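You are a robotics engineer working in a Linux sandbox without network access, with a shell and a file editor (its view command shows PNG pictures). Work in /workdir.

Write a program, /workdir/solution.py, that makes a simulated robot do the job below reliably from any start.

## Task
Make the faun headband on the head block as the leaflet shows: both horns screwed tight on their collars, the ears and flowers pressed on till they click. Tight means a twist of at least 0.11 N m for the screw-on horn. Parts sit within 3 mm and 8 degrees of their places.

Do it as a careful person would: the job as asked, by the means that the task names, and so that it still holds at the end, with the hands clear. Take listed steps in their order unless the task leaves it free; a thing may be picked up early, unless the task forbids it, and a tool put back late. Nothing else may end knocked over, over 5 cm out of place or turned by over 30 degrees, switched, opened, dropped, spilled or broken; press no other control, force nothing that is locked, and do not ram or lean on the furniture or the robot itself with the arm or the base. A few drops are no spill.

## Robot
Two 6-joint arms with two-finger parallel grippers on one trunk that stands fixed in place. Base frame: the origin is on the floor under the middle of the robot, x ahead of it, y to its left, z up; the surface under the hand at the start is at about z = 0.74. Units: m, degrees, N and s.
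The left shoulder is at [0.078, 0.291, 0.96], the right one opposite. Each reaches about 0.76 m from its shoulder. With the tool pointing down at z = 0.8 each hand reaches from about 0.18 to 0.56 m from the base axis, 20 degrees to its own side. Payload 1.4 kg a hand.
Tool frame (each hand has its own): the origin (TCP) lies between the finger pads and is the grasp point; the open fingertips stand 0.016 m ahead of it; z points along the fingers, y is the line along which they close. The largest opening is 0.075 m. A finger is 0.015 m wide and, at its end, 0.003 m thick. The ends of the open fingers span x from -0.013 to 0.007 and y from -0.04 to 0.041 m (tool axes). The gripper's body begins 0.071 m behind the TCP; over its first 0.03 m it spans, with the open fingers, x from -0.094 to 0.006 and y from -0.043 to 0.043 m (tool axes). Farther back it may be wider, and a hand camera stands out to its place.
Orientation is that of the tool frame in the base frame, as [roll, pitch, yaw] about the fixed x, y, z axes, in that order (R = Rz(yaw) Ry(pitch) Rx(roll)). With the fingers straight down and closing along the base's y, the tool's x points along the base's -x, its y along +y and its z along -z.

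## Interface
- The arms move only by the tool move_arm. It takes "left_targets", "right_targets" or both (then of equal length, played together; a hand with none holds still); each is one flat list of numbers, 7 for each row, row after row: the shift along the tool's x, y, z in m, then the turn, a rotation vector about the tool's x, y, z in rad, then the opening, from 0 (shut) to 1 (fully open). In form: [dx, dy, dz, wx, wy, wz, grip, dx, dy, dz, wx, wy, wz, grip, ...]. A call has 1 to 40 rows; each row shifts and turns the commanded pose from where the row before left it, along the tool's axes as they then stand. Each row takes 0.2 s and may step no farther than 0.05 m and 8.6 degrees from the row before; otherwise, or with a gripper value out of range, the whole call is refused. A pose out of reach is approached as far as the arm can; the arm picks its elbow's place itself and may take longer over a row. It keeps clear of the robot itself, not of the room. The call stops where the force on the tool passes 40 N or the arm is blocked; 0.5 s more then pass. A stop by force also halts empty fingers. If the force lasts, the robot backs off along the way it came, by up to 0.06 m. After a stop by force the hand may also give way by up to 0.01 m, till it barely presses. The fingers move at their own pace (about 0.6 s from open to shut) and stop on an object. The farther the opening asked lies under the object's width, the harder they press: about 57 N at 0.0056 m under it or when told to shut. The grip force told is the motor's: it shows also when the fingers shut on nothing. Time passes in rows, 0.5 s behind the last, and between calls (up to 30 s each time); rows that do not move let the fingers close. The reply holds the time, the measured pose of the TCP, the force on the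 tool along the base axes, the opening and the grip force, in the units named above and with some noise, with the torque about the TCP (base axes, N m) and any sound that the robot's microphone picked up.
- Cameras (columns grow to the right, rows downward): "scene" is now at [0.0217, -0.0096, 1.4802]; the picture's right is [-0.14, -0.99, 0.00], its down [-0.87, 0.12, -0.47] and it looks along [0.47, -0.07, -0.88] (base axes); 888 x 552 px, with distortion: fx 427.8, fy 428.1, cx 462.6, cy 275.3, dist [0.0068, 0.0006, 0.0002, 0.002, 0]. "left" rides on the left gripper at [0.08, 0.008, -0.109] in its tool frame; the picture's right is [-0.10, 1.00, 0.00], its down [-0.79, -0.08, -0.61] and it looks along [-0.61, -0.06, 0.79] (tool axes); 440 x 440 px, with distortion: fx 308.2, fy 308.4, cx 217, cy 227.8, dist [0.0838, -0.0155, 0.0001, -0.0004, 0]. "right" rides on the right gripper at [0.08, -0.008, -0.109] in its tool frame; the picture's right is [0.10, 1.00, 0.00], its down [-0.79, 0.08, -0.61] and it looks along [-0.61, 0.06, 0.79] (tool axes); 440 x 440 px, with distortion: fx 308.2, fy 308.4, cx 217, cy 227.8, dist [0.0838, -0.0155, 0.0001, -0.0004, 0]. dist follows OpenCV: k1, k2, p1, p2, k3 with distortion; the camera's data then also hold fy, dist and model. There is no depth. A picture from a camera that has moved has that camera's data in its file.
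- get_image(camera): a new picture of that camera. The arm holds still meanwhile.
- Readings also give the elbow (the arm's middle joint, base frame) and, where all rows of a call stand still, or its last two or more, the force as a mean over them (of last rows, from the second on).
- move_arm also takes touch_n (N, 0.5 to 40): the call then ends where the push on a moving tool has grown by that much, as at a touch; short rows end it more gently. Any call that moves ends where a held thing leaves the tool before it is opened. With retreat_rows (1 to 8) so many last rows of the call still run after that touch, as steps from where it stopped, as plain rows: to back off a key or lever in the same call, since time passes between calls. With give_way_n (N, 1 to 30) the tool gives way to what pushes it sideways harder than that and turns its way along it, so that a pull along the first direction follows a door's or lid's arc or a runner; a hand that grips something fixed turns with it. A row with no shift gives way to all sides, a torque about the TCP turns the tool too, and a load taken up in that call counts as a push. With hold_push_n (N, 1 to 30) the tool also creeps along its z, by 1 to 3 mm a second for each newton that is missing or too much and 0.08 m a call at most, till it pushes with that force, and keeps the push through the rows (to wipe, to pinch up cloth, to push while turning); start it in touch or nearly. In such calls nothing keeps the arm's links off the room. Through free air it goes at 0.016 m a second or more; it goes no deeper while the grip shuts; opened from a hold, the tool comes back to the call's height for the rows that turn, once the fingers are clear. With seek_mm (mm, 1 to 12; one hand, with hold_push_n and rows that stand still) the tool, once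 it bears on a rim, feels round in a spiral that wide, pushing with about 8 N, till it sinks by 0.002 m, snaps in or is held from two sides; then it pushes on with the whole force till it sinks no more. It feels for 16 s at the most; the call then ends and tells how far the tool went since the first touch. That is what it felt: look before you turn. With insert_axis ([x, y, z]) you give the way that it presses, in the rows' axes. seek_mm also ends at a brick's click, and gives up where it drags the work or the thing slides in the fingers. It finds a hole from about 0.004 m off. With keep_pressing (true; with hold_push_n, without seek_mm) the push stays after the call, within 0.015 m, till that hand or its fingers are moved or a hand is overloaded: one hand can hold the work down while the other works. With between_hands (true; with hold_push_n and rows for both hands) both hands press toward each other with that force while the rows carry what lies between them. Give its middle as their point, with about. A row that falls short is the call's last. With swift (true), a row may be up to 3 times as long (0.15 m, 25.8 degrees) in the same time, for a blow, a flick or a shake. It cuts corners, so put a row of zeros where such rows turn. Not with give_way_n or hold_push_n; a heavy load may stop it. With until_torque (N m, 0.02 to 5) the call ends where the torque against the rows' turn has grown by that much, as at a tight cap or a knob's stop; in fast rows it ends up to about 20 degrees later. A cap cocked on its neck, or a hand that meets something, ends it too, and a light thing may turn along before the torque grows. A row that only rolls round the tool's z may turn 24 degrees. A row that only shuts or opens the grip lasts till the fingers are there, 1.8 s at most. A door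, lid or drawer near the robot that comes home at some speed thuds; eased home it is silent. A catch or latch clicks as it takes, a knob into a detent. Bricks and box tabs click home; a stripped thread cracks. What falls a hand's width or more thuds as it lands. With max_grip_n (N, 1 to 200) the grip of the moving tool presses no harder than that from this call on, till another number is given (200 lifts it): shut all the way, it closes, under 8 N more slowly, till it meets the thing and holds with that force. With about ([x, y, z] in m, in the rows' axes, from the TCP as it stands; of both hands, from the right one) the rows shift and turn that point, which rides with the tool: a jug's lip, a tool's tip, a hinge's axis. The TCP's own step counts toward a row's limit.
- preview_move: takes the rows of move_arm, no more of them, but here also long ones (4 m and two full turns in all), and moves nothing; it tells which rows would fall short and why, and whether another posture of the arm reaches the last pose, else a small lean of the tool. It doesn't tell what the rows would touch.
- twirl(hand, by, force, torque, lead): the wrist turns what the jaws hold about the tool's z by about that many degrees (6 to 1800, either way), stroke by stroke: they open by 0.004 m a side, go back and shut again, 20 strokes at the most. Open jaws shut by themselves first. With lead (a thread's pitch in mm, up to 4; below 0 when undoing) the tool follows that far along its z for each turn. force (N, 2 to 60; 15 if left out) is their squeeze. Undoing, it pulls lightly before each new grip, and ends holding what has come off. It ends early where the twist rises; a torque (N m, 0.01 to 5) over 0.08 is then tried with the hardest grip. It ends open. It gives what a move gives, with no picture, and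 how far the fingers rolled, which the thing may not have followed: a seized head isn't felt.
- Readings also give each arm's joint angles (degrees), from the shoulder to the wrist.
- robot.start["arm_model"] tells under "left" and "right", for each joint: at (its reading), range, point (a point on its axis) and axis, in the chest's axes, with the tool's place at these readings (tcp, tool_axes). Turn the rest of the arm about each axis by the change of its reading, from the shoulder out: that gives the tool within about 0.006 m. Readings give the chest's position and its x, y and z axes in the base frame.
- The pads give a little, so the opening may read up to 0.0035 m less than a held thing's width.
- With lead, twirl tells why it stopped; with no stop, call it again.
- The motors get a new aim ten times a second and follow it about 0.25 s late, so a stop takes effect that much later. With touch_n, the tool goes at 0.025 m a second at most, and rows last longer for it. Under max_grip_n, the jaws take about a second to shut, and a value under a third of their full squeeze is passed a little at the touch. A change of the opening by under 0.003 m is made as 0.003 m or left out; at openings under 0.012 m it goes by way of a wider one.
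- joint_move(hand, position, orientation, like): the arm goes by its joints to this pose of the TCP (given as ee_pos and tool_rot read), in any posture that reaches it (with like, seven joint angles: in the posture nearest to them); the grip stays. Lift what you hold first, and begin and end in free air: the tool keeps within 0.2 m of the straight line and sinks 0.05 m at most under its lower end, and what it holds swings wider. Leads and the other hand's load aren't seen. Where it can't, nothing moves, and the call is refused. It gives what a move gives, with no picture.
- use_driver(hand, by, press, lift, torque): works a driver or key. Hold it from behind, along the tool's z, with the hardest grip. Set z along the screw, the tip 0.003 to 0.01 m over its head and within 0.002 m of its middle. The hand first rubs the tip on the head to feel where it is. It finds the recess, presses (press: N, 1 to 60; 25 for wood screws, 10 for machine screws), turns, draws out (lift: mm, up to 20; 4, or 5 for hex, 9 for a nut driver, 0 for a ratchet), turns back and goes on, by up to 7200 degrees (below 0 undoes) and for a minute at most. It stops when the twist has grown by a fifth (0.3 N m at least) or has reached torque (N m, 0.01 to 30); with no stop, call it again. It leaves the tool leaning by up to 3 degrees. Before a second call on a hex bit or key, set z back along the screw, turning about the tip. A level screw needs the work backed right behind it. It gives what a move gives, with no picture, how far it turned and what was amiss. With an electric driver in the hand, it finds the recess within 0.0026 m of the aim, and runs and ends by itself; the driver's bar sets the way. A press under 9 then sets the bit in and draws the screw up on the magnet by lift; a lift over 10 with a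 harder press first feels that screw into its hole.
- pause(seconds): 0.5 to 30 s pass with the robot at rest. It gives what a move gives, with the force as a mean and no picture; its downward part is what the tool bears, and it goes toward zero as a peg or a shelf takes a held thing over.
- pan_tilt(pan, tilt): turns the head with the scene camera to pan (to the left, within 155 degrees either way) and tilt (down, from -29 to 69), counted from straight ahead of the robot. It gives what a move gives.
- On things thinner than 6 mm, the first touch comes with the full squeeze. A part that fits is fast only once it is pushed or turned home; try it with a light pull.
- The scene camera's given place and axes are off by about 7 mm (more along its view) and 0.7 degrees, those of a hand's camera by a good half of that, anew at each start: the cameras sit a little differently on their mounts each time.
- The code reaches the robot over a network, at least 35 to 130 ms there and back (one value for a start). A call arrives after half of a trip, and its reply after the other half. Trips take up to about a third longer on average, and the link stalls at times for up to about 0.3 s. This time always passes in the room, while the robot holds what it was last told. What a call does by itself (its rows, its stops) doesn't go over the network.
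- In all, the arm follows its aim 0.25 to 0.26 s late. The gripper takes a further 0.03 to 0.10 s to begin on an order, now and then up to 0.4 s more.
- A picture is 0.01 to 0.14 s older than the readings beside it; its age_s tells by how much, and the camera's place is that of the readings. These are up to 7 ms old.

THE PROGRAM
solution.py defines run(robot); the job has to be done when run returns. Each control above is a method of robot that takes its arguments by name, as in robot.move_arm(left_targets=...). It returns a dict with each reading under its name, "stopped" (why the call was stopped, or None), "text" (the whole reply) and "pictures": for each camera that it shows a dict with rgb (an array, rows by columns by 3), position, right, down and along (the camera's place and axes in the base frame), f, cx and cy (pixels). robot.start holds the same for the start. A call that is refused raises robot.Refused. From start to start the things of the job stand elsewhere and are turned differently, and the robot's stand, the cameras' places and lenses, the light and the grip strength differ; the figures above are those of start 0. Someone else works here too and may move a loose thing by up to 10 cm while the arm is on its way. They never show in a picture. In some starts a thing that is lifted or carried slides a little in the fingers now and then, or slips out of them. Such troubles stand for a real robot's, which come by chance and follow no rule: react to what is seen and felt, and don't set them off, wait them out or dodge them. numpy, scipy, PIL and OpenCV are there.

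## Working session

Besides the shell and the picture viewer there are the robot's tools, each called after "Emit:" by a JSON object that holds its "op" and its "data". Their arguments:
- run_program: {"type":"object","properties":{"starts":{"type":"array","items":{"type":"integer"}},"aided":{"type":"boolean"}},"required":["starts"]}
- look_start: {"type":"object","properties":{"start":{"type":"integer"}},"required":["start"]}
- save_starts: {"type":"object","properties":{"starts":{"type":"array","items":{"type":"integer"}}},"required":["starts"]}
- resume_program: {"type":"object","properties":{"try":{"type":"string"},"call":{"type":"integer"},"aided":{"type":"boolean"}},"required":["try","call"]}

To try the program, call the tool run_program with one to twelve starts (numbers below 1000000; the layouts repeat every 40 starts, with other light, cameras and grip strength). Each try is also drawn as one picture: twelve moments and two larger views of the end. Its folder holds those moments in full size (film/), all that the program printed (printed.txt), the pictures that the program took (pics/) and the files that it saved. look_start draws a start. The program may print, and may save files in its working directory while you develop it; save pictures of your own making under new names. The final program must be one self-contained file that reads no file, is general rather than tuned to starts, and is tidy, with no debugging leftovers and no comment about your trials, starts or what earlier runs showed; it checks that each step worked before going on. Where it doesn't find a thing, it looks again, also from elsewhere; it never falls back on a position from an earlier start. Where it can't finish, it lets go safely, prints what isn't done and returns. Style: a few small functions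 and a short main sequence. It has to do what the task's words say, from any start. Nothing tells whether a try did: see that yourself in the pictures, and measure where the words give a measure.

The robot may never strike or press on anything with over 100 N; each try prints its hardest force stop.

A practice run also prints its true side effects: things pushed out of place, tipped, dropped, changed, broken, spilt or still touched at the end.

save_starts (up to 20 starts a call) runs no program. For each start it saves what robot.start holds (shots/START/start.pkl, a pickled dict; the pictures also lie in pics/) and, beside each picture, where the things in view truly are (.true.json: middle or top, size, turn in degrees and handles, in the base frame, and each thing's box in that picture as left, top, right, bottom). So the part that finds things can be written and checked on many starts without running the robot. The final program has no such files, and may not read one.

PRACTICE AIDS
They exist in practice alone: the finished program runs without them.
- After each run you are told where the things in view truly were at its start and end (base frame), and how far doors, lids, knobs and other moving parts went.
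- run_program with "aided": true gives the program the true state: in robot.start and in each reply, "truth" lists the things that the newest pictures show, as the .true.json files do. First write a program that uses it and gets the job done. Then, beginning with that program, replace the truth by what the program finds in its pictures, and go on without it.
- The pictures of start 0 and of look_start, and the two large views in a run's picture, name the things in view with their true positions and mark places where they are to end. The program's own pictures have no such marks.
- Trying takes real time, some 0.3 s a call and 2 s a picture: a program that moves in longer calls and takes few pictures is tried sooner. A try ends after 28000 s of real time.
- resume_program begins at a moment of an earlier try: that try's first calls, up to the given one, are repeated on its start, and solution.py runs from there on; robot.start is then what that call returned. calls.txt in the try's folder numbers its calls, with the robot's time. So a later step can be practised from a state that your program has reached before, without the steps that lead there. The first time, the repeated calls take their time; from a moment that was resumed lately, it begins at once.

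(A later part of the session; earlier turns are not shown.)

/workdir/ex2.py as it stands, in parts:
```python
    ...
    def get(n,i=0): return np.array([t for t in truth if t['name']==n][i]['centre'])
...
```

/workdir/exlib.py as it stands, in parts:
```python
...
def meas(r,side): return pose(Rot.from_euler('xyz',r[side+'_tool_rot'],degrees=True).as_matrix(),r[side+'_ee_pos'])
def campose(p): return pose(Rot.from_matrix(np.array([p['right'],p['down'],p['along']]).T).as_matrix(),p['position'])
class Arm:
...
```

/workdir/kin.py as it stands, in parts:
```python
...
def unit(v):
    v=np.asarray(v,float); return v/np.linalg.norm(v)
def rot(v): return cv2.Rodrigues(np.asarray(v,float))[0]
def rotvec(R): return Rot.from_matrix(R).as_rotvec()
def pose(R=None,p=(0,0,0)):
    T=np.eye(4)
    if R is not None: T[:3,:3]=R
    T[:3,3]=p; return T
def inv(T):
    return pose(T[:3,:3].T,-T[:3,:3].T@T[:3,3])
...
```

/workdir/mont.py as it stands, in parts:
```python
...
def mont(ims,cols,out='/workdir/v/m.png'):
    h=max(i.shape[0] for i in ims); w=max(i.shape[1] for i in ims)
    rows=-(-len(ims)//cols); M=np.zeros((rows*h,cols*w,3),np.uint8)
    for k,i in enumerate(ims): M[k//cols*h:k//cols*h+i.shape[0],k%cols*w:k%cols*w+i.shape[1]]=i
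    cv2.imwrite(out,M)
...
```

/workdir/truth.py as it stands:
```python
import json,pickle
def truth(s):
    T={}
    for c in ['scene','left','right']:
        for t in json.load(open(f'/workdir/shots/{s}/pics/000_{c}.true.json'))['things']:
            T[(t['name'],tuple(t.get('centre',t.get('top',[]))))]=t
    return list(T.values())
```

View /workdir/v/m.png

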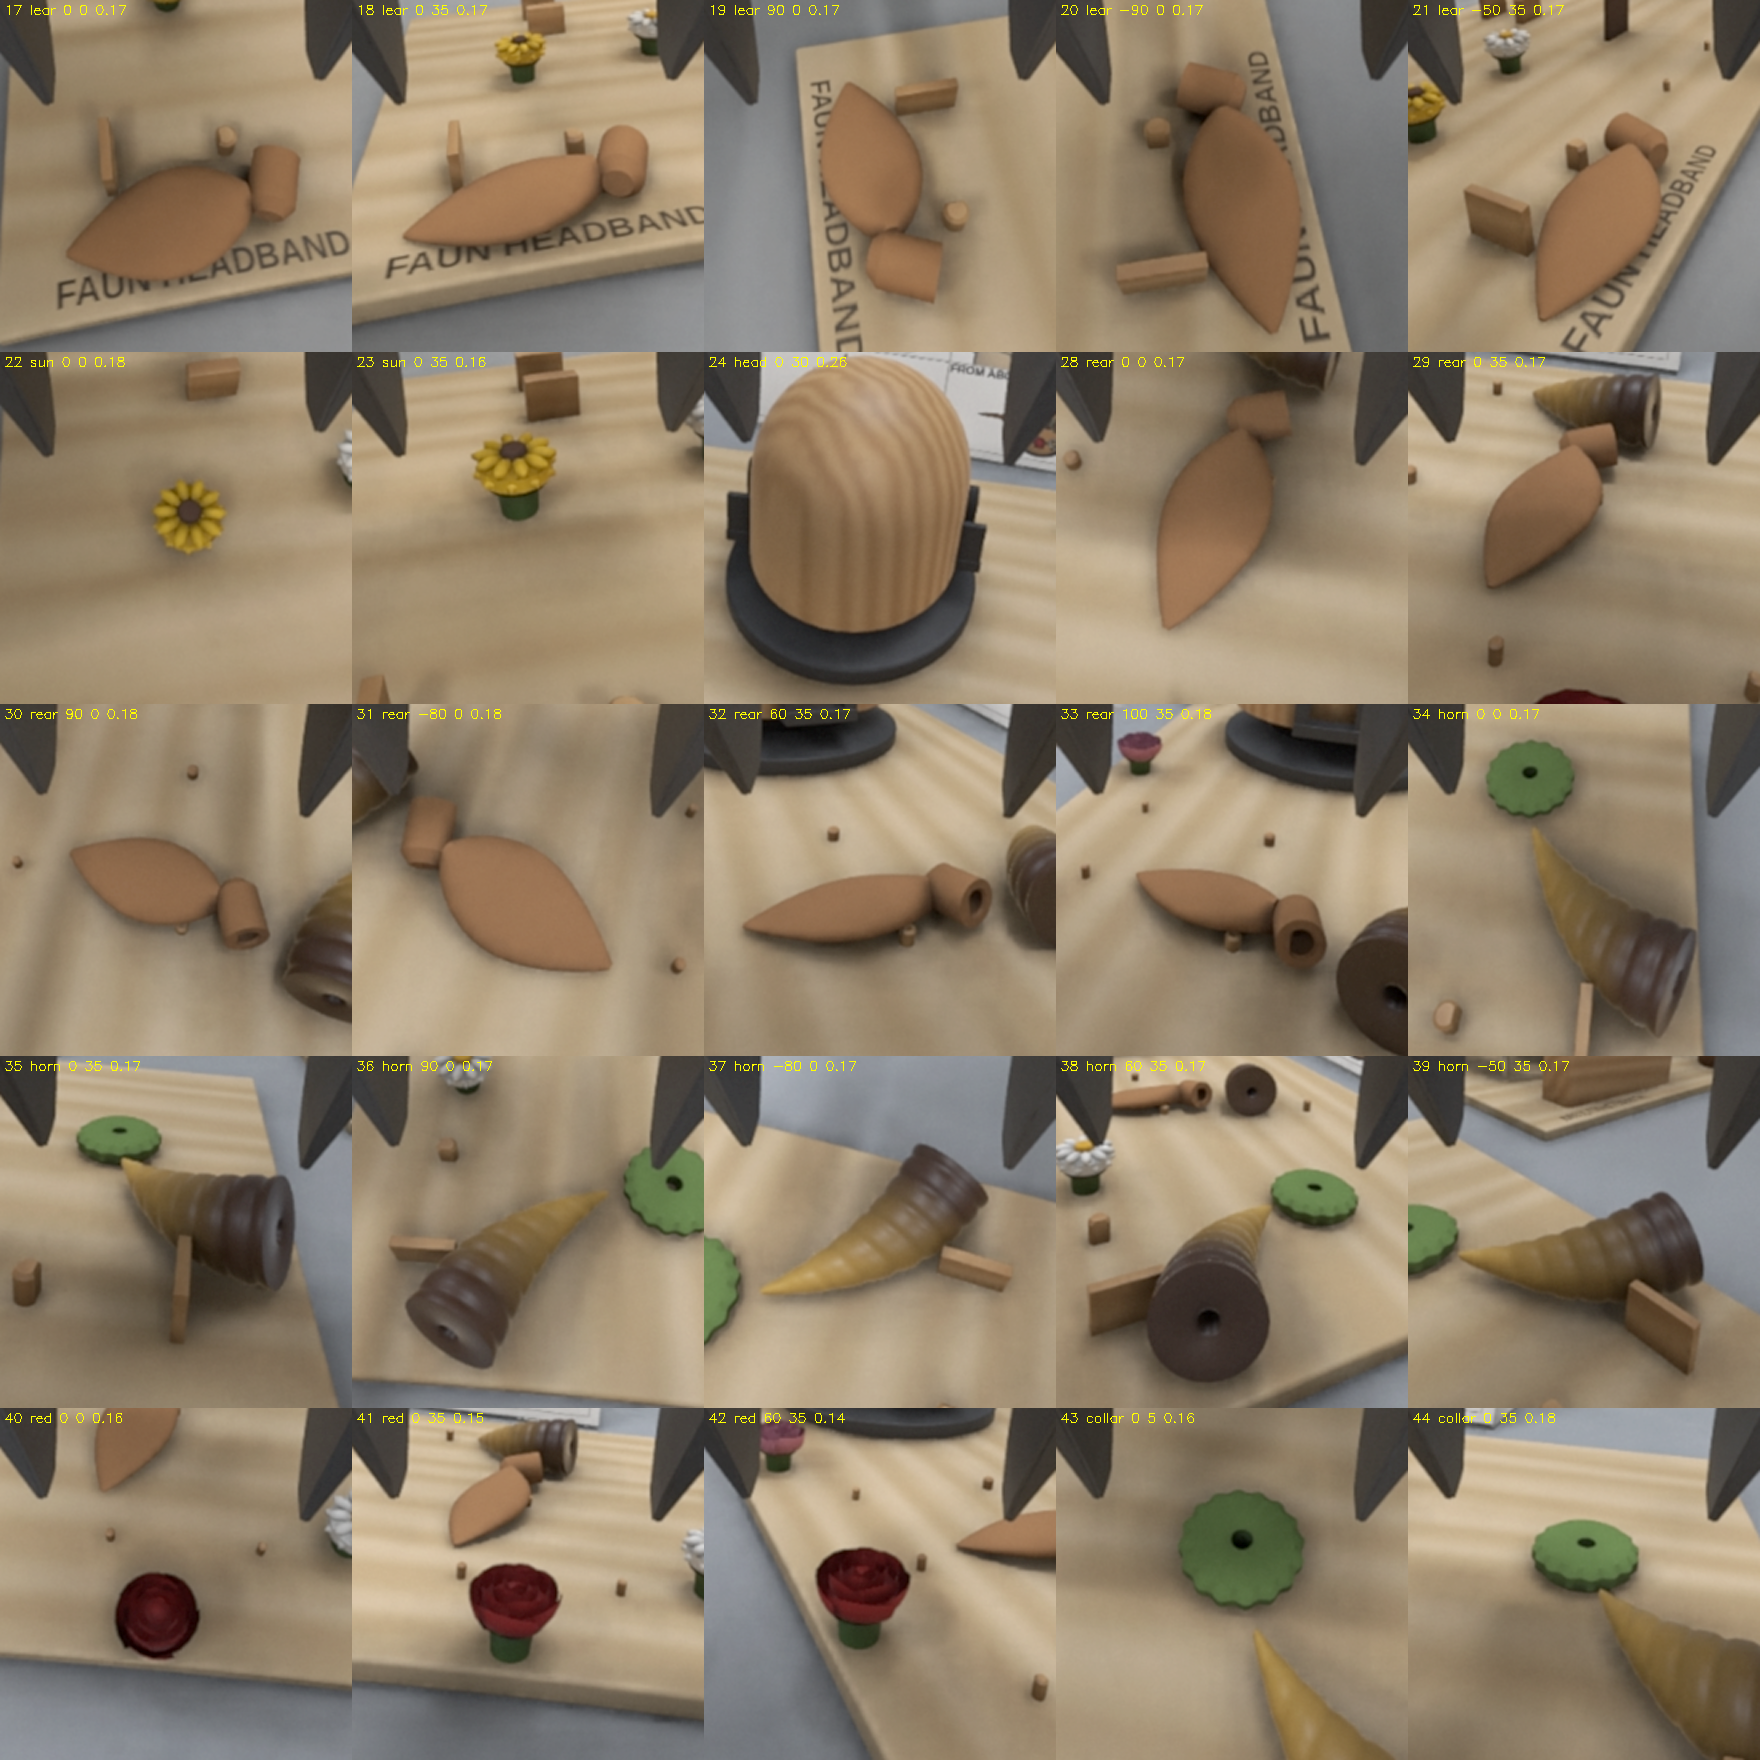

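```bash
cd /workdir; cat > zoom.py <<'E'
import sys,cv2,numpy as np,glob,os,pickle
from mont import mont
d=glob.glob('/workdir/runs/%s*'%sys.argv[1])[0]; cols=int(sys.argv[2]); half=int(sys.argv[3]); sc=float(sys.argv[4])
st,LOG=pickle.load(open(d+'/log.pkl','rb'))
ims=[]
for a in sys.argv[5:]:
    k,x,y=map(int,a.split(','))
    r=LOG[k]; c,p=list(r['pictures'].items())[0]; i=p['rgb'][:,:,::-1]
    if c!='scene': i=i[::-1,::-1]
    i=np.pad(i,((half,half),(half,half),(0,0)))[y:y+2*half,x:x+2*half]
    i=cv2.resize(i,None,fx=sc,fy=sc,interpolation=cv2.INTER_CUBIC)
    i=(255*(i/255)**float(os.environ.get('GAM',0.7))).astype(np.uint8)
    for t in range(-half,half):
        if (x+t)%10==0: cv2.line(i,(int((t+half+.5)*sc),0),(int((t+half+.5)*sc),6),(0,255,255)); cv2.putText(i,str(x+t),(int((t+half+.5)*sc)-10,16),0,0.33,(0,255,255),1)
        if (y+t)%10==0: cv2.line(i,(0,int((t+half+.5)*sc)),(6,int((t+half+.5)*sc)),(0,255,255)); cv2.putText(i,str(y+t),(8,int((t+half+.5)*sc)+4),0,0.33,(0,255,255),1)
    cv2.putText(i,f"{k}",(40,40),0,0.6,(0,0,255),1); ims.append(i)
mont(ims,cols)
E
GAM=0.6 python3 zoom.py 005 4 36 6 2,85,378 2,230,295 2,155,305 14,262,405 3,160,165 2,100,280 9,410,265 0,35,290 12,200,365 13,235,350 15,310,378 10,250,342
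```

```text
(no output)
```

View /workdir/v/m.png

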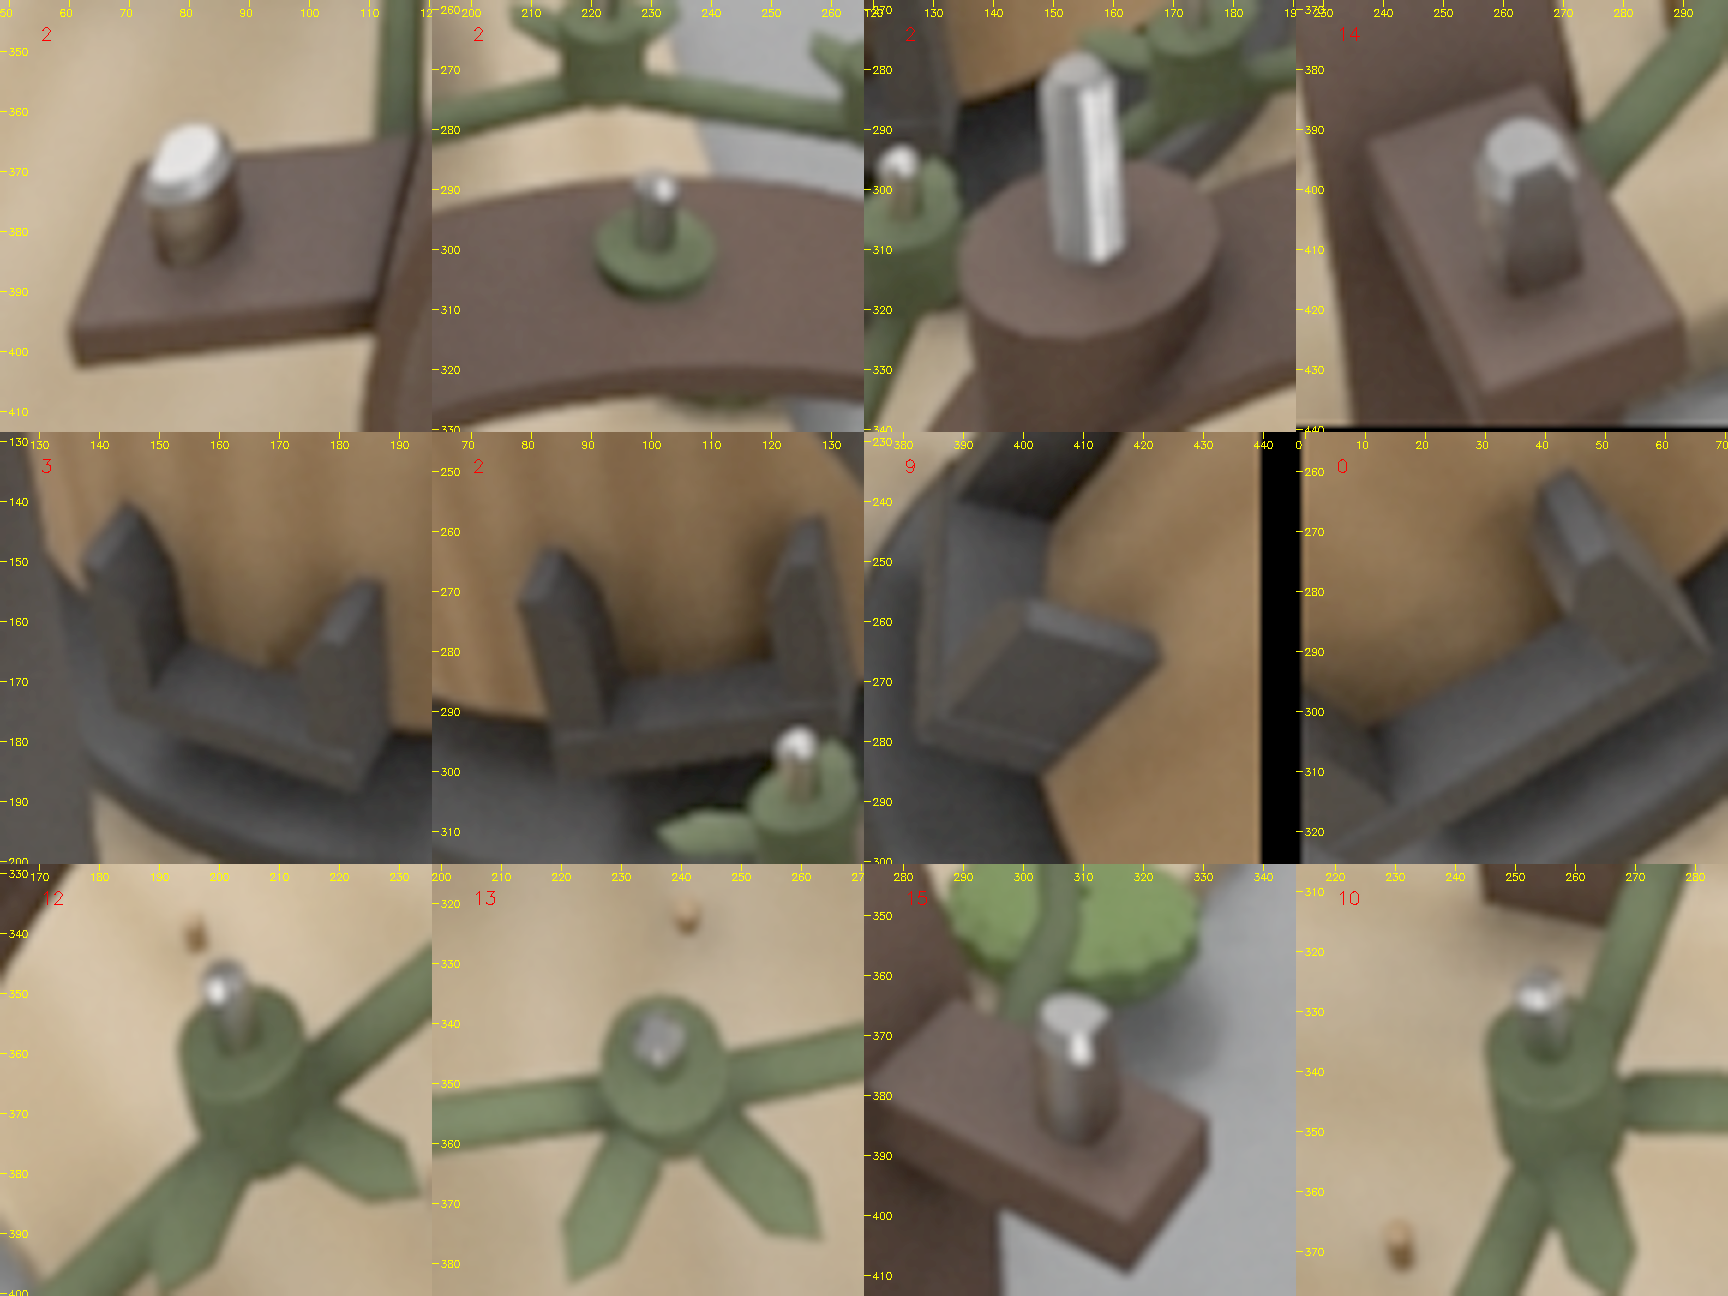

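```bash
cd /workdir; cat > ba0.py <<'E'
from kin import *
exec(open('exlib.py').read())
st,LOG=pickle.load(open('runs/005_start18/log.pkl','rb'))
O={1:dict(ep=(83,362),em=(355,330),sp=(155,322),sm=(319,308),c=(236,319),v2=(118,288),v1=(170,256),v0=(227,242),w1=(280,249),w2=(323,273)),
2:dict(ep=(80,368),em=(365,347),sp=(154,281),sm=(306,275),c=(231,290),v2=(126,296),v1=(173,269),v0=(222,258),w1=(272,265)),
3:dict(ep=(91,270),em=(348,397),sp=(142,263),sm=(301,342),c=(217,304),v2=(146,222),v1=(194,221),v0=(247,234),w1=(296,268),w2=(337,314)),
13:dict(em=(108,313),ep=(353,271),sm=(148,261),sp=(293,238),c=(223,257),w2=(126,357),w1=(172,353),v0=(236,342),v1=(302,333),v2=(349,318)),
11:dict(em=(108,382),sm=(144,300),sp=(264,213),c=(212,260),w2=(152,400),w1=(213,368),v0=(268,326),v1=(307,287),v2=(320,258)),
4:dict(ep=(98,293),em=(360,394),sp=(146,243),sm=(282,284),c=(206,270),v0=(239,242),w2=(335,313),v1=(194,240)),
9:dict(sm=(160,346),sp=(227,209),c=(201,275),ep=(251,206),v2=(290,225),v1=(289,267),v0=(283,314),w1=(255,375)),
12:dict(sm=(144,287),sp=(253,228),c=(211,260),w1=(200,348),v0=(259,295),v1=(302,269),em=(95,402))}
names=sorted({n for o in O.values() for n in o}); ks=list(O)
def proj(p,C,X):
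    Y=(X-C[:3,3])@C[:3,:3]
    K=np.array([[p['f'],0,p['cx']],[0,p['fy'],p['cy']],[0,0,1]])
    return cv2.projectPoints(Y,np.zeros(3),np.zeros(3),K,p['dist'])[0][:,0]
def res(x):
    X=x[:3*len(names)].reshape(-1,3); D=x[3*len(names):].reshape(-1,6); out=[]
    for k,d in zip(ks,D):
        p=LOG[k]['pictures']['left']; C=campose(p)@pose(rot(d[:3]),d[3:])
        uv=439-np.array(list(O[k].values()),float)
        out+=[(proj(p,C,X[[names.index(n) for n in O[k]]])-uv).ravel(),d[:3]/0.03,d[3:]/0.005]
    return np.concatenate(out)
x0=np.r_[np.tile([0.43,0.2,0.86],len(names)),np.zeros(6*len(ks))]
r=least_squares(res,x0,loss='soft_l1'); print(np.std(r.fun))
X=r.x[:3*len(names)].reshape(-1,3); P=dict(zip(names,X))
np.set_printoptions(precision=1,suppress=True,linewidth=150)
for k,d in zip(ks,r.x[3*len(names):].reshape(-1,6)): print(k,np.degrees(d[:3]),d[3:]*1e3)
ex=unit(P['ep']-P['em']); ez=(P['sp']+P['sm']-P['ep']-P['em']); ez=unit(ez-ex*(ez@ex)); R=np.array([ex,np.cross(ez,ex),ez]).T
o=(P['sp']+P['sm'])/2-0.132*ez
print(o*1e3,np.degrees(rotvec(R)))
for n in names: print(n,(P[n]-o)@R*1e3)
E
python3 ba0.py
```

```text
1.715535958990512
1 [ 0.6 -0.  -0.1] [ 4.9  3.  -0.3]
2 [-3.   0.7  1.1] [-1.3 -4.6  2.3]
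3 [ 0.1  0.  -0.4] [ 4.4  2.1 -2.7]
13 [-0.6  1.3  1. ] [ 1.8 -0.6 -1.3]
11 [-0.3 -0.6  0.7] [ 4.7 -0.4 -4.7]
4 [-2.1  0.7  0.4] [-2.  -3.3  2.6]
9 [-0.3  0.6  0.1] [ 1.6  1.3 -1.8]
12 [-1.1  1.7  3. ] [-0.6 -0.8  7.9]
[438.7 220.1 749.8] [-1.6 -5.   1.4]
c [  0.7  -0.4 124.7]
em [-82.8  -0.   80.4]
ep [84.  -0.  80.4]
sm [-40.5   0.5 131.5]
sp [ 40.5  -0.5 132.5]
v0 [  0.2 -46.6 119.6]
v1 [ 33.7 -44.2 112.7]
v2 [ 64.  -35.6  98.9]
w1 [-33.  -42.9 112.7]
w2 [-65.  -32.8  95.9]
```

```bash
cd /workdir; python3 -c "
import cv2,numpy as np
from mont import mont
ims=[]
for s in range(0,40,2):
    i=cv2.imread(f'shots/{s}/pics/000_right.png')[::-1,::-1][110:440,50:400].copy(); cv2.putText(i,str(s),(4,14),0,0.5,(0,255,255),1); ims.append(i)
mont(ims,5)
"
```

```text
(no output)
```

View /workdir/v/m.png

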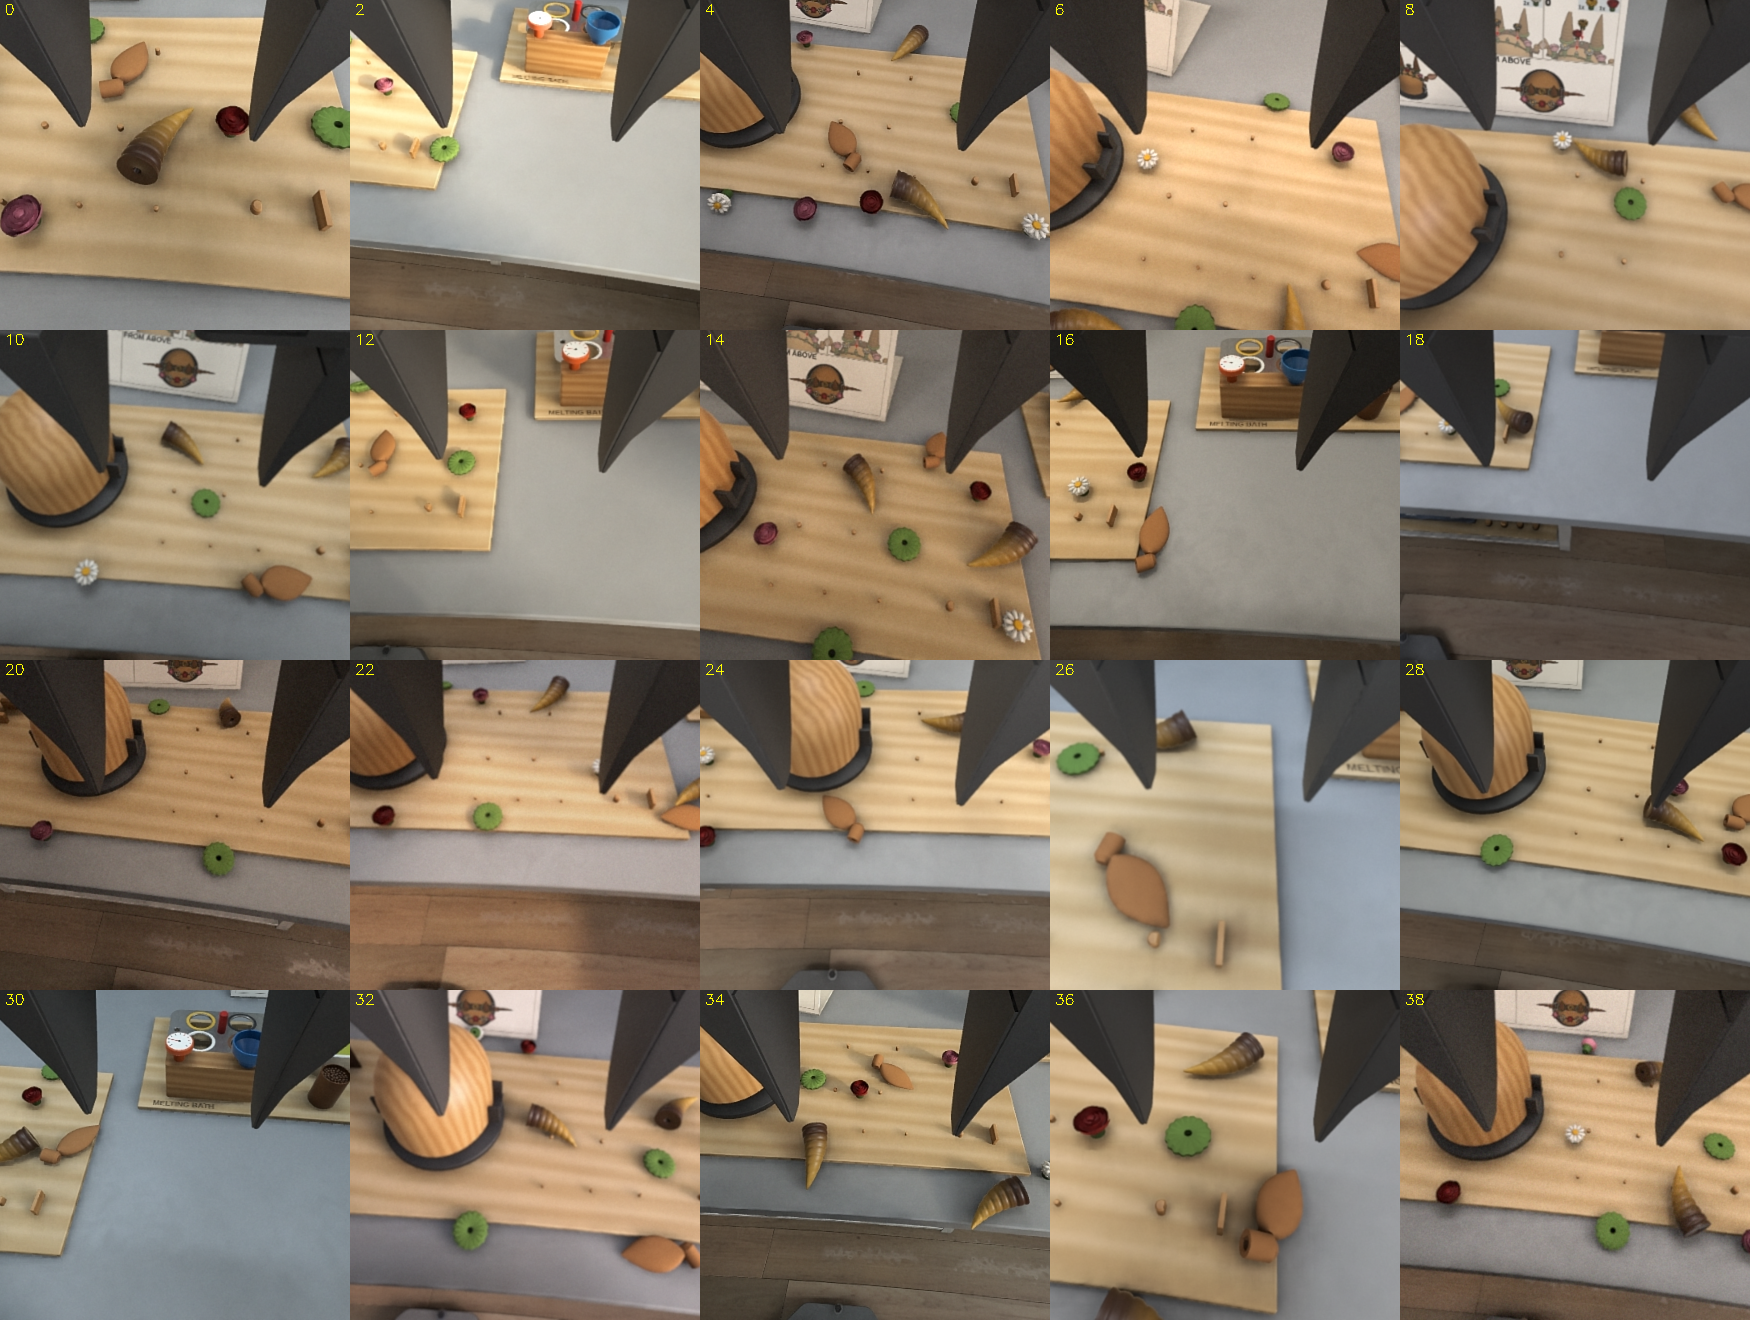

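```bash
cd /workdir; mkdir -p src; cat > src/01_geometry.py <<'E'
import itertools
from collections import namedtuple

import cv2
import numpy as np
from scipy.ndimage import gaussian_filter1d
from scipy.spatial import ConvexHull, cKDTree
from scipy.spatial.transform import Rotation

X, Y, Z = np.eye(3)


# ---------------------------------------------------------------- poses

def unit(v):
    v = np.asarray(v, float)
    return v / np.maximum(np.linalg.norm(v, axis=-1, keepdims=True), 1e-12)


def pose(axes=None, at=(0, 0, 0)):
    T = np.eye(4)
    if axes is not None:
        T[:3, :3] = axes
    T[:3, 3] = at
    return T


def shift(v):
    return pose(at=v)


def turn(axis, degrees, about=(0, 0, 0)):
    R = cv2.Rodrigues(unit(axis) * np.radians(degrees))[0]
    return pose(R, about - R @ np.asarray(about, float))


def inverse(T):
    return np.linalg.inv(T)


def apply(T, points):
    """Points moved by one pose or by each of a stack of poses."""
    points = np.asarray(points, float)
    offset = T[..., None, :3, 3] if points.ndim > 1 else T[..., :3, 3]
    return points @ np.swapaxes(T[..., :3, :3], -1, -2) + offset


def from_twist(twist):
    return pose(cv2.Rodrigues(np.array(twist[:3], float))[0], twist[3:])


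def to_twist(T):
    return np.r_[Rotation.from_matrix(T[:3, :3]).as_rotvec(), T[:3, 3]]


def adjoint(T):
    """Carries a small twist from the frame T into T's parent frame."""
    R = T[:3, :3]
    return np.block([[R, np.zeros((3, 3))], [np.cross(T[:3, 3], R.T).T, R]])


def angle(a, b):
    return np.degrees(np.arccos(np.clip(np.sum(unit(a) * unit(b), -1), -1, 1)))


def spread(degrees, mm):
    """The covariance of a twist with these standard deviations."""
    return np.diag(np.r_[np.radians(degrees) * np.ones(3), mm * np.ones(3)] ** 2)
E
cat > src/02_shape.py <<'E'


# ---------------------------------------------------------------- solids

def box(low, high):
    return np.array(list(itertools.product(*zip(low, high))), float)


def lathe(profile, at=(0, 0, 0), sides=20):
    """Points of a body of revolution about z, from (radius, height) pairs."""
    a = np.arange(sides) * 2 * np.pi / sides
    return np.vstack([np.c_[r * np.cos(a), r * np.sin(a), np.full(sides, z)] for r, z in profile]) + at


def rod(a, b, radius):
    along = np.subtract(b, a)
    side = unit(np.cross(along, Z))
    axes = np.c_[side, np.cross(unit(along), side), unit(along)]
    return apply(pose(axes, a), lathe([(radius, 0), (radius, np.linalg.norm(along))], sides=10))


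class Shape:
    """A rigid thing made of convex pieces, each given as (colour, points)."""

    def __init__(self, pieces, step=2.5):
        self.pieces = pieces
        self.colours = [colour for colour, _ in pieces]
        self.points = np.vstack([points for _, points in pieces])
        self.centres = np.array([(p.min(0) + p.max(0)) / 2 for _, p in pieces])
        self.radii = np.array([np.linalg.norm(p - c, axis=1).max() for (_, p), c in zip(pieces, self.centres)])
        self.planes, edges, first = [], [], 0
        for k, (_, points) in enumerate(pieces):
            hull = ConvexHull(points)
            self.planes.append(np.unique(hull.equations.round(4), axis=0))
            normals = hull.equations[:, :3]
            for face, corner in np.argwhere(hull.neighbors > np.arange(len(normals))[:, None]):
                other = hull.neighbors[face, corner]
                if normals[face] @ normals[other] < 0.99999:
                    a, b = np.delete(hull.simplices[face], corner)
                    n = int(np.ceil(np.linalg.norm(points[a] - points[b]) / step))
                    edges += [(k, first + a, first + b, (i + 0.5) / n, 1 / n, *normals[face], *normals[other])
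                              for i in range(n)]
            first += len(points)
        edges = np.array(edges)
        self.piece, self.a, self.b = edges[:, :3].T.astype(int)
        self.share = edges[:, 3:4]
        run = self.points[self.b] - self.points[self.a]
        self.middle, self.run = self.points[self.a] + run * edges[:, 3:4], run * edges[:, 4:5]
        self.faces = edges[:, 5:].reshape(-1, 2, 3)

    def rim(self, eye):
        """Which bits of edge lie on a piece's outline as seen from the eye."""
        facing = np.einsum('nij,nj->ni', self.faces, eye - self.middle)
        return np.flatnonzero(facing[:, 0] * facing[:, 1] < 0)

    def hit(self, eye, rays):
        """How far along each ray the shape is first met, and which piece that is."""
        depth, piece = np.full(len(rays), np.inf), np.full(len(rays), -1)
        to = self.centres - eye
        along = np.maximum(unit(rays) @ to.T, 0)
        near = (to ** 2).sum(1) - along ** 2 < self.radii ** 2
        for k in np.flatnonzero(near.any(0)):
            i, planes = np.flatnonzero(near[:, k]), self.planes[k]
            slope = rays[i] @ planes[:, :3].T + 1e-12
            t = -(planes[:, :3] @ eye + planes[:, 3]) / slope
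            enter, leave = np.where(slope < 0, t, 0).max(1), np.where(slope > 0, t, np.inf).min(1)
            met = (enter < leave) & (enter < depth[i])
            depth[i[met]], piece[i[met]] = enter[met], k
        return depth, piece
E
cat > dev.py <<'E'
import pickle,glob,sys,os,time
for f in ['01_geometry','02_shape']: exec(open(f'/workdir/src/{f}.py').read())
from mont import mont
from scipy.optimize import least_squares
np.set_printoptions(precision=2,suppress=True,linewidth=170)
class View:
    def __init__(s,p):
        K=np.array([[p['f'],0,p['cx']],[0,p['fy'],p['cy']],[0,0,1]])
        s.f,s.c=np.array([p['f'],p['fy']]),np.array([p['cx'],p['cy']])
        h,w=p['rgb'].shape[:2]
        mx,my=cv2.initUndistortRectifyMap(K,np.array(p['dist']),None,K,(w,h),cv2.CV_32FC1)
        s.rgb=cv2.remap(p['rgb'].astype(np.float32),mx,my,cv2.INTER_CUBIC,borderMode=cv2.BORDER_REPLICATE).clip(0,255)
        s.valid=((mx>3)&(mx<w-4)&(my>3)&(my<h-4)).astype(np.float32)
        s.pose=pose(Rotation.from_matrix(np.array([p['right'],p['down'],p['along']]).T).as_matrix(),1e3*np.array(p['position']))
        s.read=s.pose.copy()
        g=np.log(cv2.GaussianBlur(s.rgb,(0,0),0.8)+8)
        s.lab=np.dstack([g.mean(2),g[...,0]-g[...,1],g[...,1]-g[...,2]])
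    def project(s,P):
        Q=apply(inverse(s.pose),P); return Q[...,:2]/np.maximum(Q[...,2:],1e-3)*s.f+s.c
    def rays(s,uv):
        uv=np.asarray(uv,float)
        return np.concatenate([(uv-s.c)/s.f,np.ones(uv.shape[:-1]+(1,))],-1)@s.pose[:3,:3].T
    def onplane(s,uv,z):
        d=s.rays(uv); return s.pose[:3,3]+d*((z-s.pose[2,3])/d[...,2:])
def sample(img,uv):
    sh=uv.shape[:-1]; uv=uv.reshape(-1,sh[-1] if len(sh)>1 else 1,2).astype(np.float32)
    return cv2.remap(img,uv,None,cv2.INTER_LINEAR).reshape(sh+img.shape[2:])
def outline(v,S,T,others=(),gap=2.5):
    eye=v.pose[:3,3]
    i=S.rim(apply(inverse(T),eye))
    P=apply(T,S.middle[i]); uv=v.project(P); depth=(P-eye)@v.pose[:3,2]
    ok=(depth>20)&(sample(v.valid,uv.clip(-9,2000))>0.9)
    i,P,uv,depth=i[ok],P[ok],uv[ok],depth[ok]
    if not len(i): return i,uv,uv,depth
    t=v.project(P+S.run[i]@T[:3,:3].T)-uv; ln=np.linalg.norm(t,axis=1); n=unit(t)[:,::-1]*[1,-1]
    inward=v.project(P+unit(apply(T,S.centres[S.piece[i]])-P))-uv
    n*=-np.sign((n*inward).sum(1))[:,None]
    rays=v.rays(np.vstack([uv-1.5*n,uv+gap*n]))
    best,col=np.full(len(rays),np.inf),np.full(len(rays),'',dtype='U10')
    for B,TB in [(S,T),*others]:
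        d,k=B.hit(apply(inverse(TB),eye),rays@TB[:3,:3]); m=d<best
        best[m]=d[m]; col[m]=np.array(B.colours)[k[m]]
    own=np.array(S.colours)[S.piece[i]]; N=len(i)
    ok=(col[:N]==own)&(col[N:]!=own)&(best[N:]>depth-5)&(own!='none')
    return i[ok],uv[ok],n[ok],ln[ok]
COL={'brown':([3.9,0.35,0.15],[.45,.1,.1]),'green':([4.1,-0.25,0.55],[.5,.12,.2]),'steel':([4.8,0.02,0.02],[.5,.07,.08]),'dark':([3.9,0,0],[.45,.06,.08]),
 'head':([4.7,.33,.55],[.4,.06,.14]),'board':([5,.17,.33],[.35,.05,.1]),'peg':([4.55,.33,.5],[.35,.1,.15]),'ear':([4.7,.38,.35],[.35,.07,.1]),'horn':([4.5,.27,.7],[.4,.07,.25]),
 'yellow':([4.4,.25,1.3],[.5,.1,.4]),'white':([5.1,0,0.03],[.3,.04,.06]),'red':([3.3,1.4,0],[.6,.4,.2]),'pink':([4.1,.7,-.25],[.5,.2,.12])}
def like(lab,cols):
    mu=np.array([COL[c][0] for c in cols]); sg=np.array([COL[c][1] for c in cols])
    while mu.ndim<lab.ndim: mu=mu[:,None]; sg=sg[:,None]
    return 1/(1+(((lab-mu)/sg)**2).sum(-1)**2/50)
def edges(v,uv,n,cols,reach):
    s=np.arange(-reach-3,reach+3.01,0.5)
    at=uv[:,None]+s[:,None]*n[:,None]
    g=np.linalg.norm(gaussian_filter1d(sample(v.rgb,at),1.4,axis=1,order=1),axis=2)*2
    L=like(sample(v.lab,at),cols)
    G,lo,hi=g[:,6:-6],g[:,5:-7],g[:,7:-5]; s=s[6:-6]
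    inside,outside=L[:,2:-10],L[:,11:-1]
    sc=((G>=lo)&(G>hi)&(G>3))*G/(G+10)*(0.05+inside)*(1.2-outside)*np.exp(-0.5*(s/reach*1.3)**2)
    j=sc.argmax(1); r=np.arange(len(j))
    off=s[j]+0.25*(lo[r,j]-hi[r,j])/np.minimum(lo[r,j]+hi[r,j]-2*G[r,j],-1e-6)
    return np.where(sc[r,j]>0,off,0),sc[r,j]
def draw(v,bodies,sc=2,crop=None,gam=0.75,flip=True):
    im=(255*(v.rgb[:,:,::-1]/255)**gam).astype(np.uint8); im=cv2.resize(im,None,fx=sc,fy=sc,interpolation=cv2.INTER_CUBIC)
    for k,(S,T) in enumerate(bodies):
        i,uv,n,ln=outline(v,S,T,[b for j,b in enumerate(bodies) if j!=k])
        for p,nn,l in zip(uv,n,ln):
            t=nn[::-1]*[1,-1]*min(l,4)/3
            cv2.line(im,tuple(((p-t+.5)*sc*16-8).astype(int)),tuple(((p+t+.5)*sc*16-8).astype(int)),(255,255,0),1,cv2.LINE_AA,4)
    if crop is not None:
        (x,y),h=np.array(crop[0]).astype(int),crop[1]; im=np.pad(im,((h*sc,h*sc),(h*sc,h*sc),(0,0)))[max(y,0)*sc:(max(y,0)+2*h)*sc,max(x,0)*sc:(max(x,0)+2*h)*sc]
    return np.ascontiguousarray(im[::-1,::-1]) if flip else im
def loadrun(n):
    st,LOG=pickle.load(open(glob.glob(f'/workdir/runs/{n}*')[0]+'/log.pkl','rb'))
    V=[]
    for r in LOG:
        c,p=list(r['pictures'].items())[0]; v=View(p); v.r=r; v.cam=c; v.tag=r['tag']; V.append(v)
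    return st,V
class Model:
    "parametric body: fn(params dict)->pieces"
    def __init__(s,fn,P,T,free=None,step=2.5,movable=True,sig=2.0):
        s.fn,s.P,s.T,s.step,s.movable,s.sig=fn,dict(P),T,step,movable,sig; s.free=list(P) if free is None else free; s.P0=dict(P); s.build()
    def build(s): s.S=Shape(s.fn(type('P',(),s.P)),s.step)
    def dV(s):
        out=[]
        for k in s.free:
            P=dict(s.P); P[k]+=0.01; out.append((np.vstack([p for _,p in s.fn(type('P',(),P))])-s.S.points)/0.01)
        return np.array(out).reshape(len(out),len(s.S.points),3)
def bundle(views,models,reaches,cams=True,geom=True,camsig=(3,8),fixed=lambda v:[],verbose=True):
    for reach in reaches:
        nc=6*len(views); offs=[]; n=nc
        for m in models: offs.append(n); n+=6+len(m.free)
        H=np.zeros((n,n)); b=np.zeros(n); allr=[]; allw=[]
        dVs=[m.dV() if geom else np.zeros((len(m.free),len(m.S.points),3)) for m in models]
        for k,v in enumerate(views):
            v.H=np.zeros((6,6))
            for m,o,dV in zip(models,offs,dVs):
                S,T=m.S,m.T
                i,uv,nn,ln=outline(v,S,T,[(x.S,x.T) for x in models if x is not m]+fixed(v))
                if len(i)<3: continue
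                off,w=edges(v,uv,nn,np.array(S.colours)[S.piece[i]],reach)
                Q=apply(inverse(v.pose)@T,S.middle[i]); nf=nn*v.f
                g=np.c_[nf,-(nf*Q[:,:2]).sum(1)/Q[:,2]]/Q[:,2:]
                gb=g@(inverse(v.pose)@T)[:3,:3]
                dP=dV[:,S.a[i]]*(1-S.share[i])+dV[:,S.b[i]]*S.share[i]
                J=np.c_[-np.cross(Q,g),-g,np.cross(S.middle[i],gb),gb,np.einsum('knj,nj->nk',dP,gb)]
                w=w*np.minimum(ln,6)/4/(1+(off/(0.25*reach))**2)
                idx=np.r_[6*k:6*k+6,o:o+6+len(m.free)]
                HH=J.T@(J*w[:,None]); H[np.ix_(idx,idx)]+=HH; b[idx]+=J.T@(w*off); allr.append(off); allw.append(w); v.H+=HH[:6,:6]
            I=np.linalg.inv(spread(*camsig))*(1 if cams else 1e12); sl=slice(6*k,6*k+6)
            H[sl,sl]+=I
            if cams: b[sl]+=I@to_twist(inverse(v.pose)@v.read)
        for m,o in zip(models,offs):
            H[o:o+6,o:o+6]+=np.linalg.inv(spread(3,3))*(1 if m.movable else 1e12)
            for j,kk in enumerate(m.free): H[o+6+j,o+6+j]+=1/m.sig**2+0.5; b[o+6+j]+=(m.P0[kk]-m.P[kk])/m.sig**2*geom
        d=np.linalg.solve(H,b)
        for k,v in enumerate(views): v.pose=v.pose@from_twist(d[6*k:6*k+6])
        for m,o in zip(models,offs):
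            m.T=m.T@from_twist(d[o:o+6])
            if geom and m.free:
                for j,kk in enumerate(m.free): m.P[kk]+=d[o+6+j]
                m.build()
        if not allr: return
        r,w=np.concatenate(allr),np.concatenate(allw)
        if verbose: print('reach',reach,'n',len(r),'wrms %.3f'%np.sqrt((w*r*r).sum()/w.sum()),'sumw %.0f'%w.sum())
def showP(m): print({k:round(float(v),2) for k,v in m.P.items()})
E
python3 - <<'E'
exec(open('/workdir/dev.py').read())
# board pegs from scene pictures, rectified and averaged over starts
from truth import truth
acc=[]
for s in range(40):
    st=pickle.load(open(f'/workdir/shots/{s}/start.pkl','rb'))
    h=[t for t in truth(s) if t['name']=='head block']
    if not h: continue
    c=np.array(h[0]['centre'])*1e3; v=View(st['pictures']['scene'])
    gx,gy=np.meshgrid(np.arange(160,-160,-0.5),np.arange(440,-440,-0.5),indexing='ij')
    P=np.dstack([gx+c[0],gy+c[1],np.full(gx.shape,749)])
    im=sample(v.rgb,v.project(P.reshape(-1,3)).reshape(*gx.shape,2))
    lab=np.log(im+8); m=((lab[...,0]-lab[...,2])>0.38).astype(np.float32)
    ref=((abs(gx)<135)&(abs(gy)<420)).astype(np.float32)
    dark=cv2.dilate((im.max(2)<85).astype(np.uint8),np.ones((15,15)))
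    try: _,W=cv2.findTransformECC(cv2.GaussianBlur(ref,(0,0),6),cv2.GaussianBlur(m,(0,0),6),np.eye(2,3,dtype=np.float32),cv2.MOTION_AFFINE,(3,40,1e-4),1-dark)
    except Exception: continue
    im=cv2.warpAffine(im,W,im.shape[1::-1],flags=cv2.WARP_INVERSE_MAP|1); m=cv2.warpAffine(m,W,im.shape[1::-1],flags=cv2.WARP_INVERSE_MAP|1)
    im=im/np.median(im[m>.5],0)*[200,165,115]; im[m<.5]=np.nan
    acc.append(im.astype(np.float16))
M=np.nan_to_num(np.concatenate([np.nanmedian(np.array([a[i:i+64] for a in acc],np.float32),0) for i in range(0,640,64)]))
cv2.imwrite('/workdir/v/m.png',M[:,:,::-1].clip(0,255).astype(np.uint8))
E
```

```text
<stdin>:21: RuntimeWarning: All-NaN slice encountered
```

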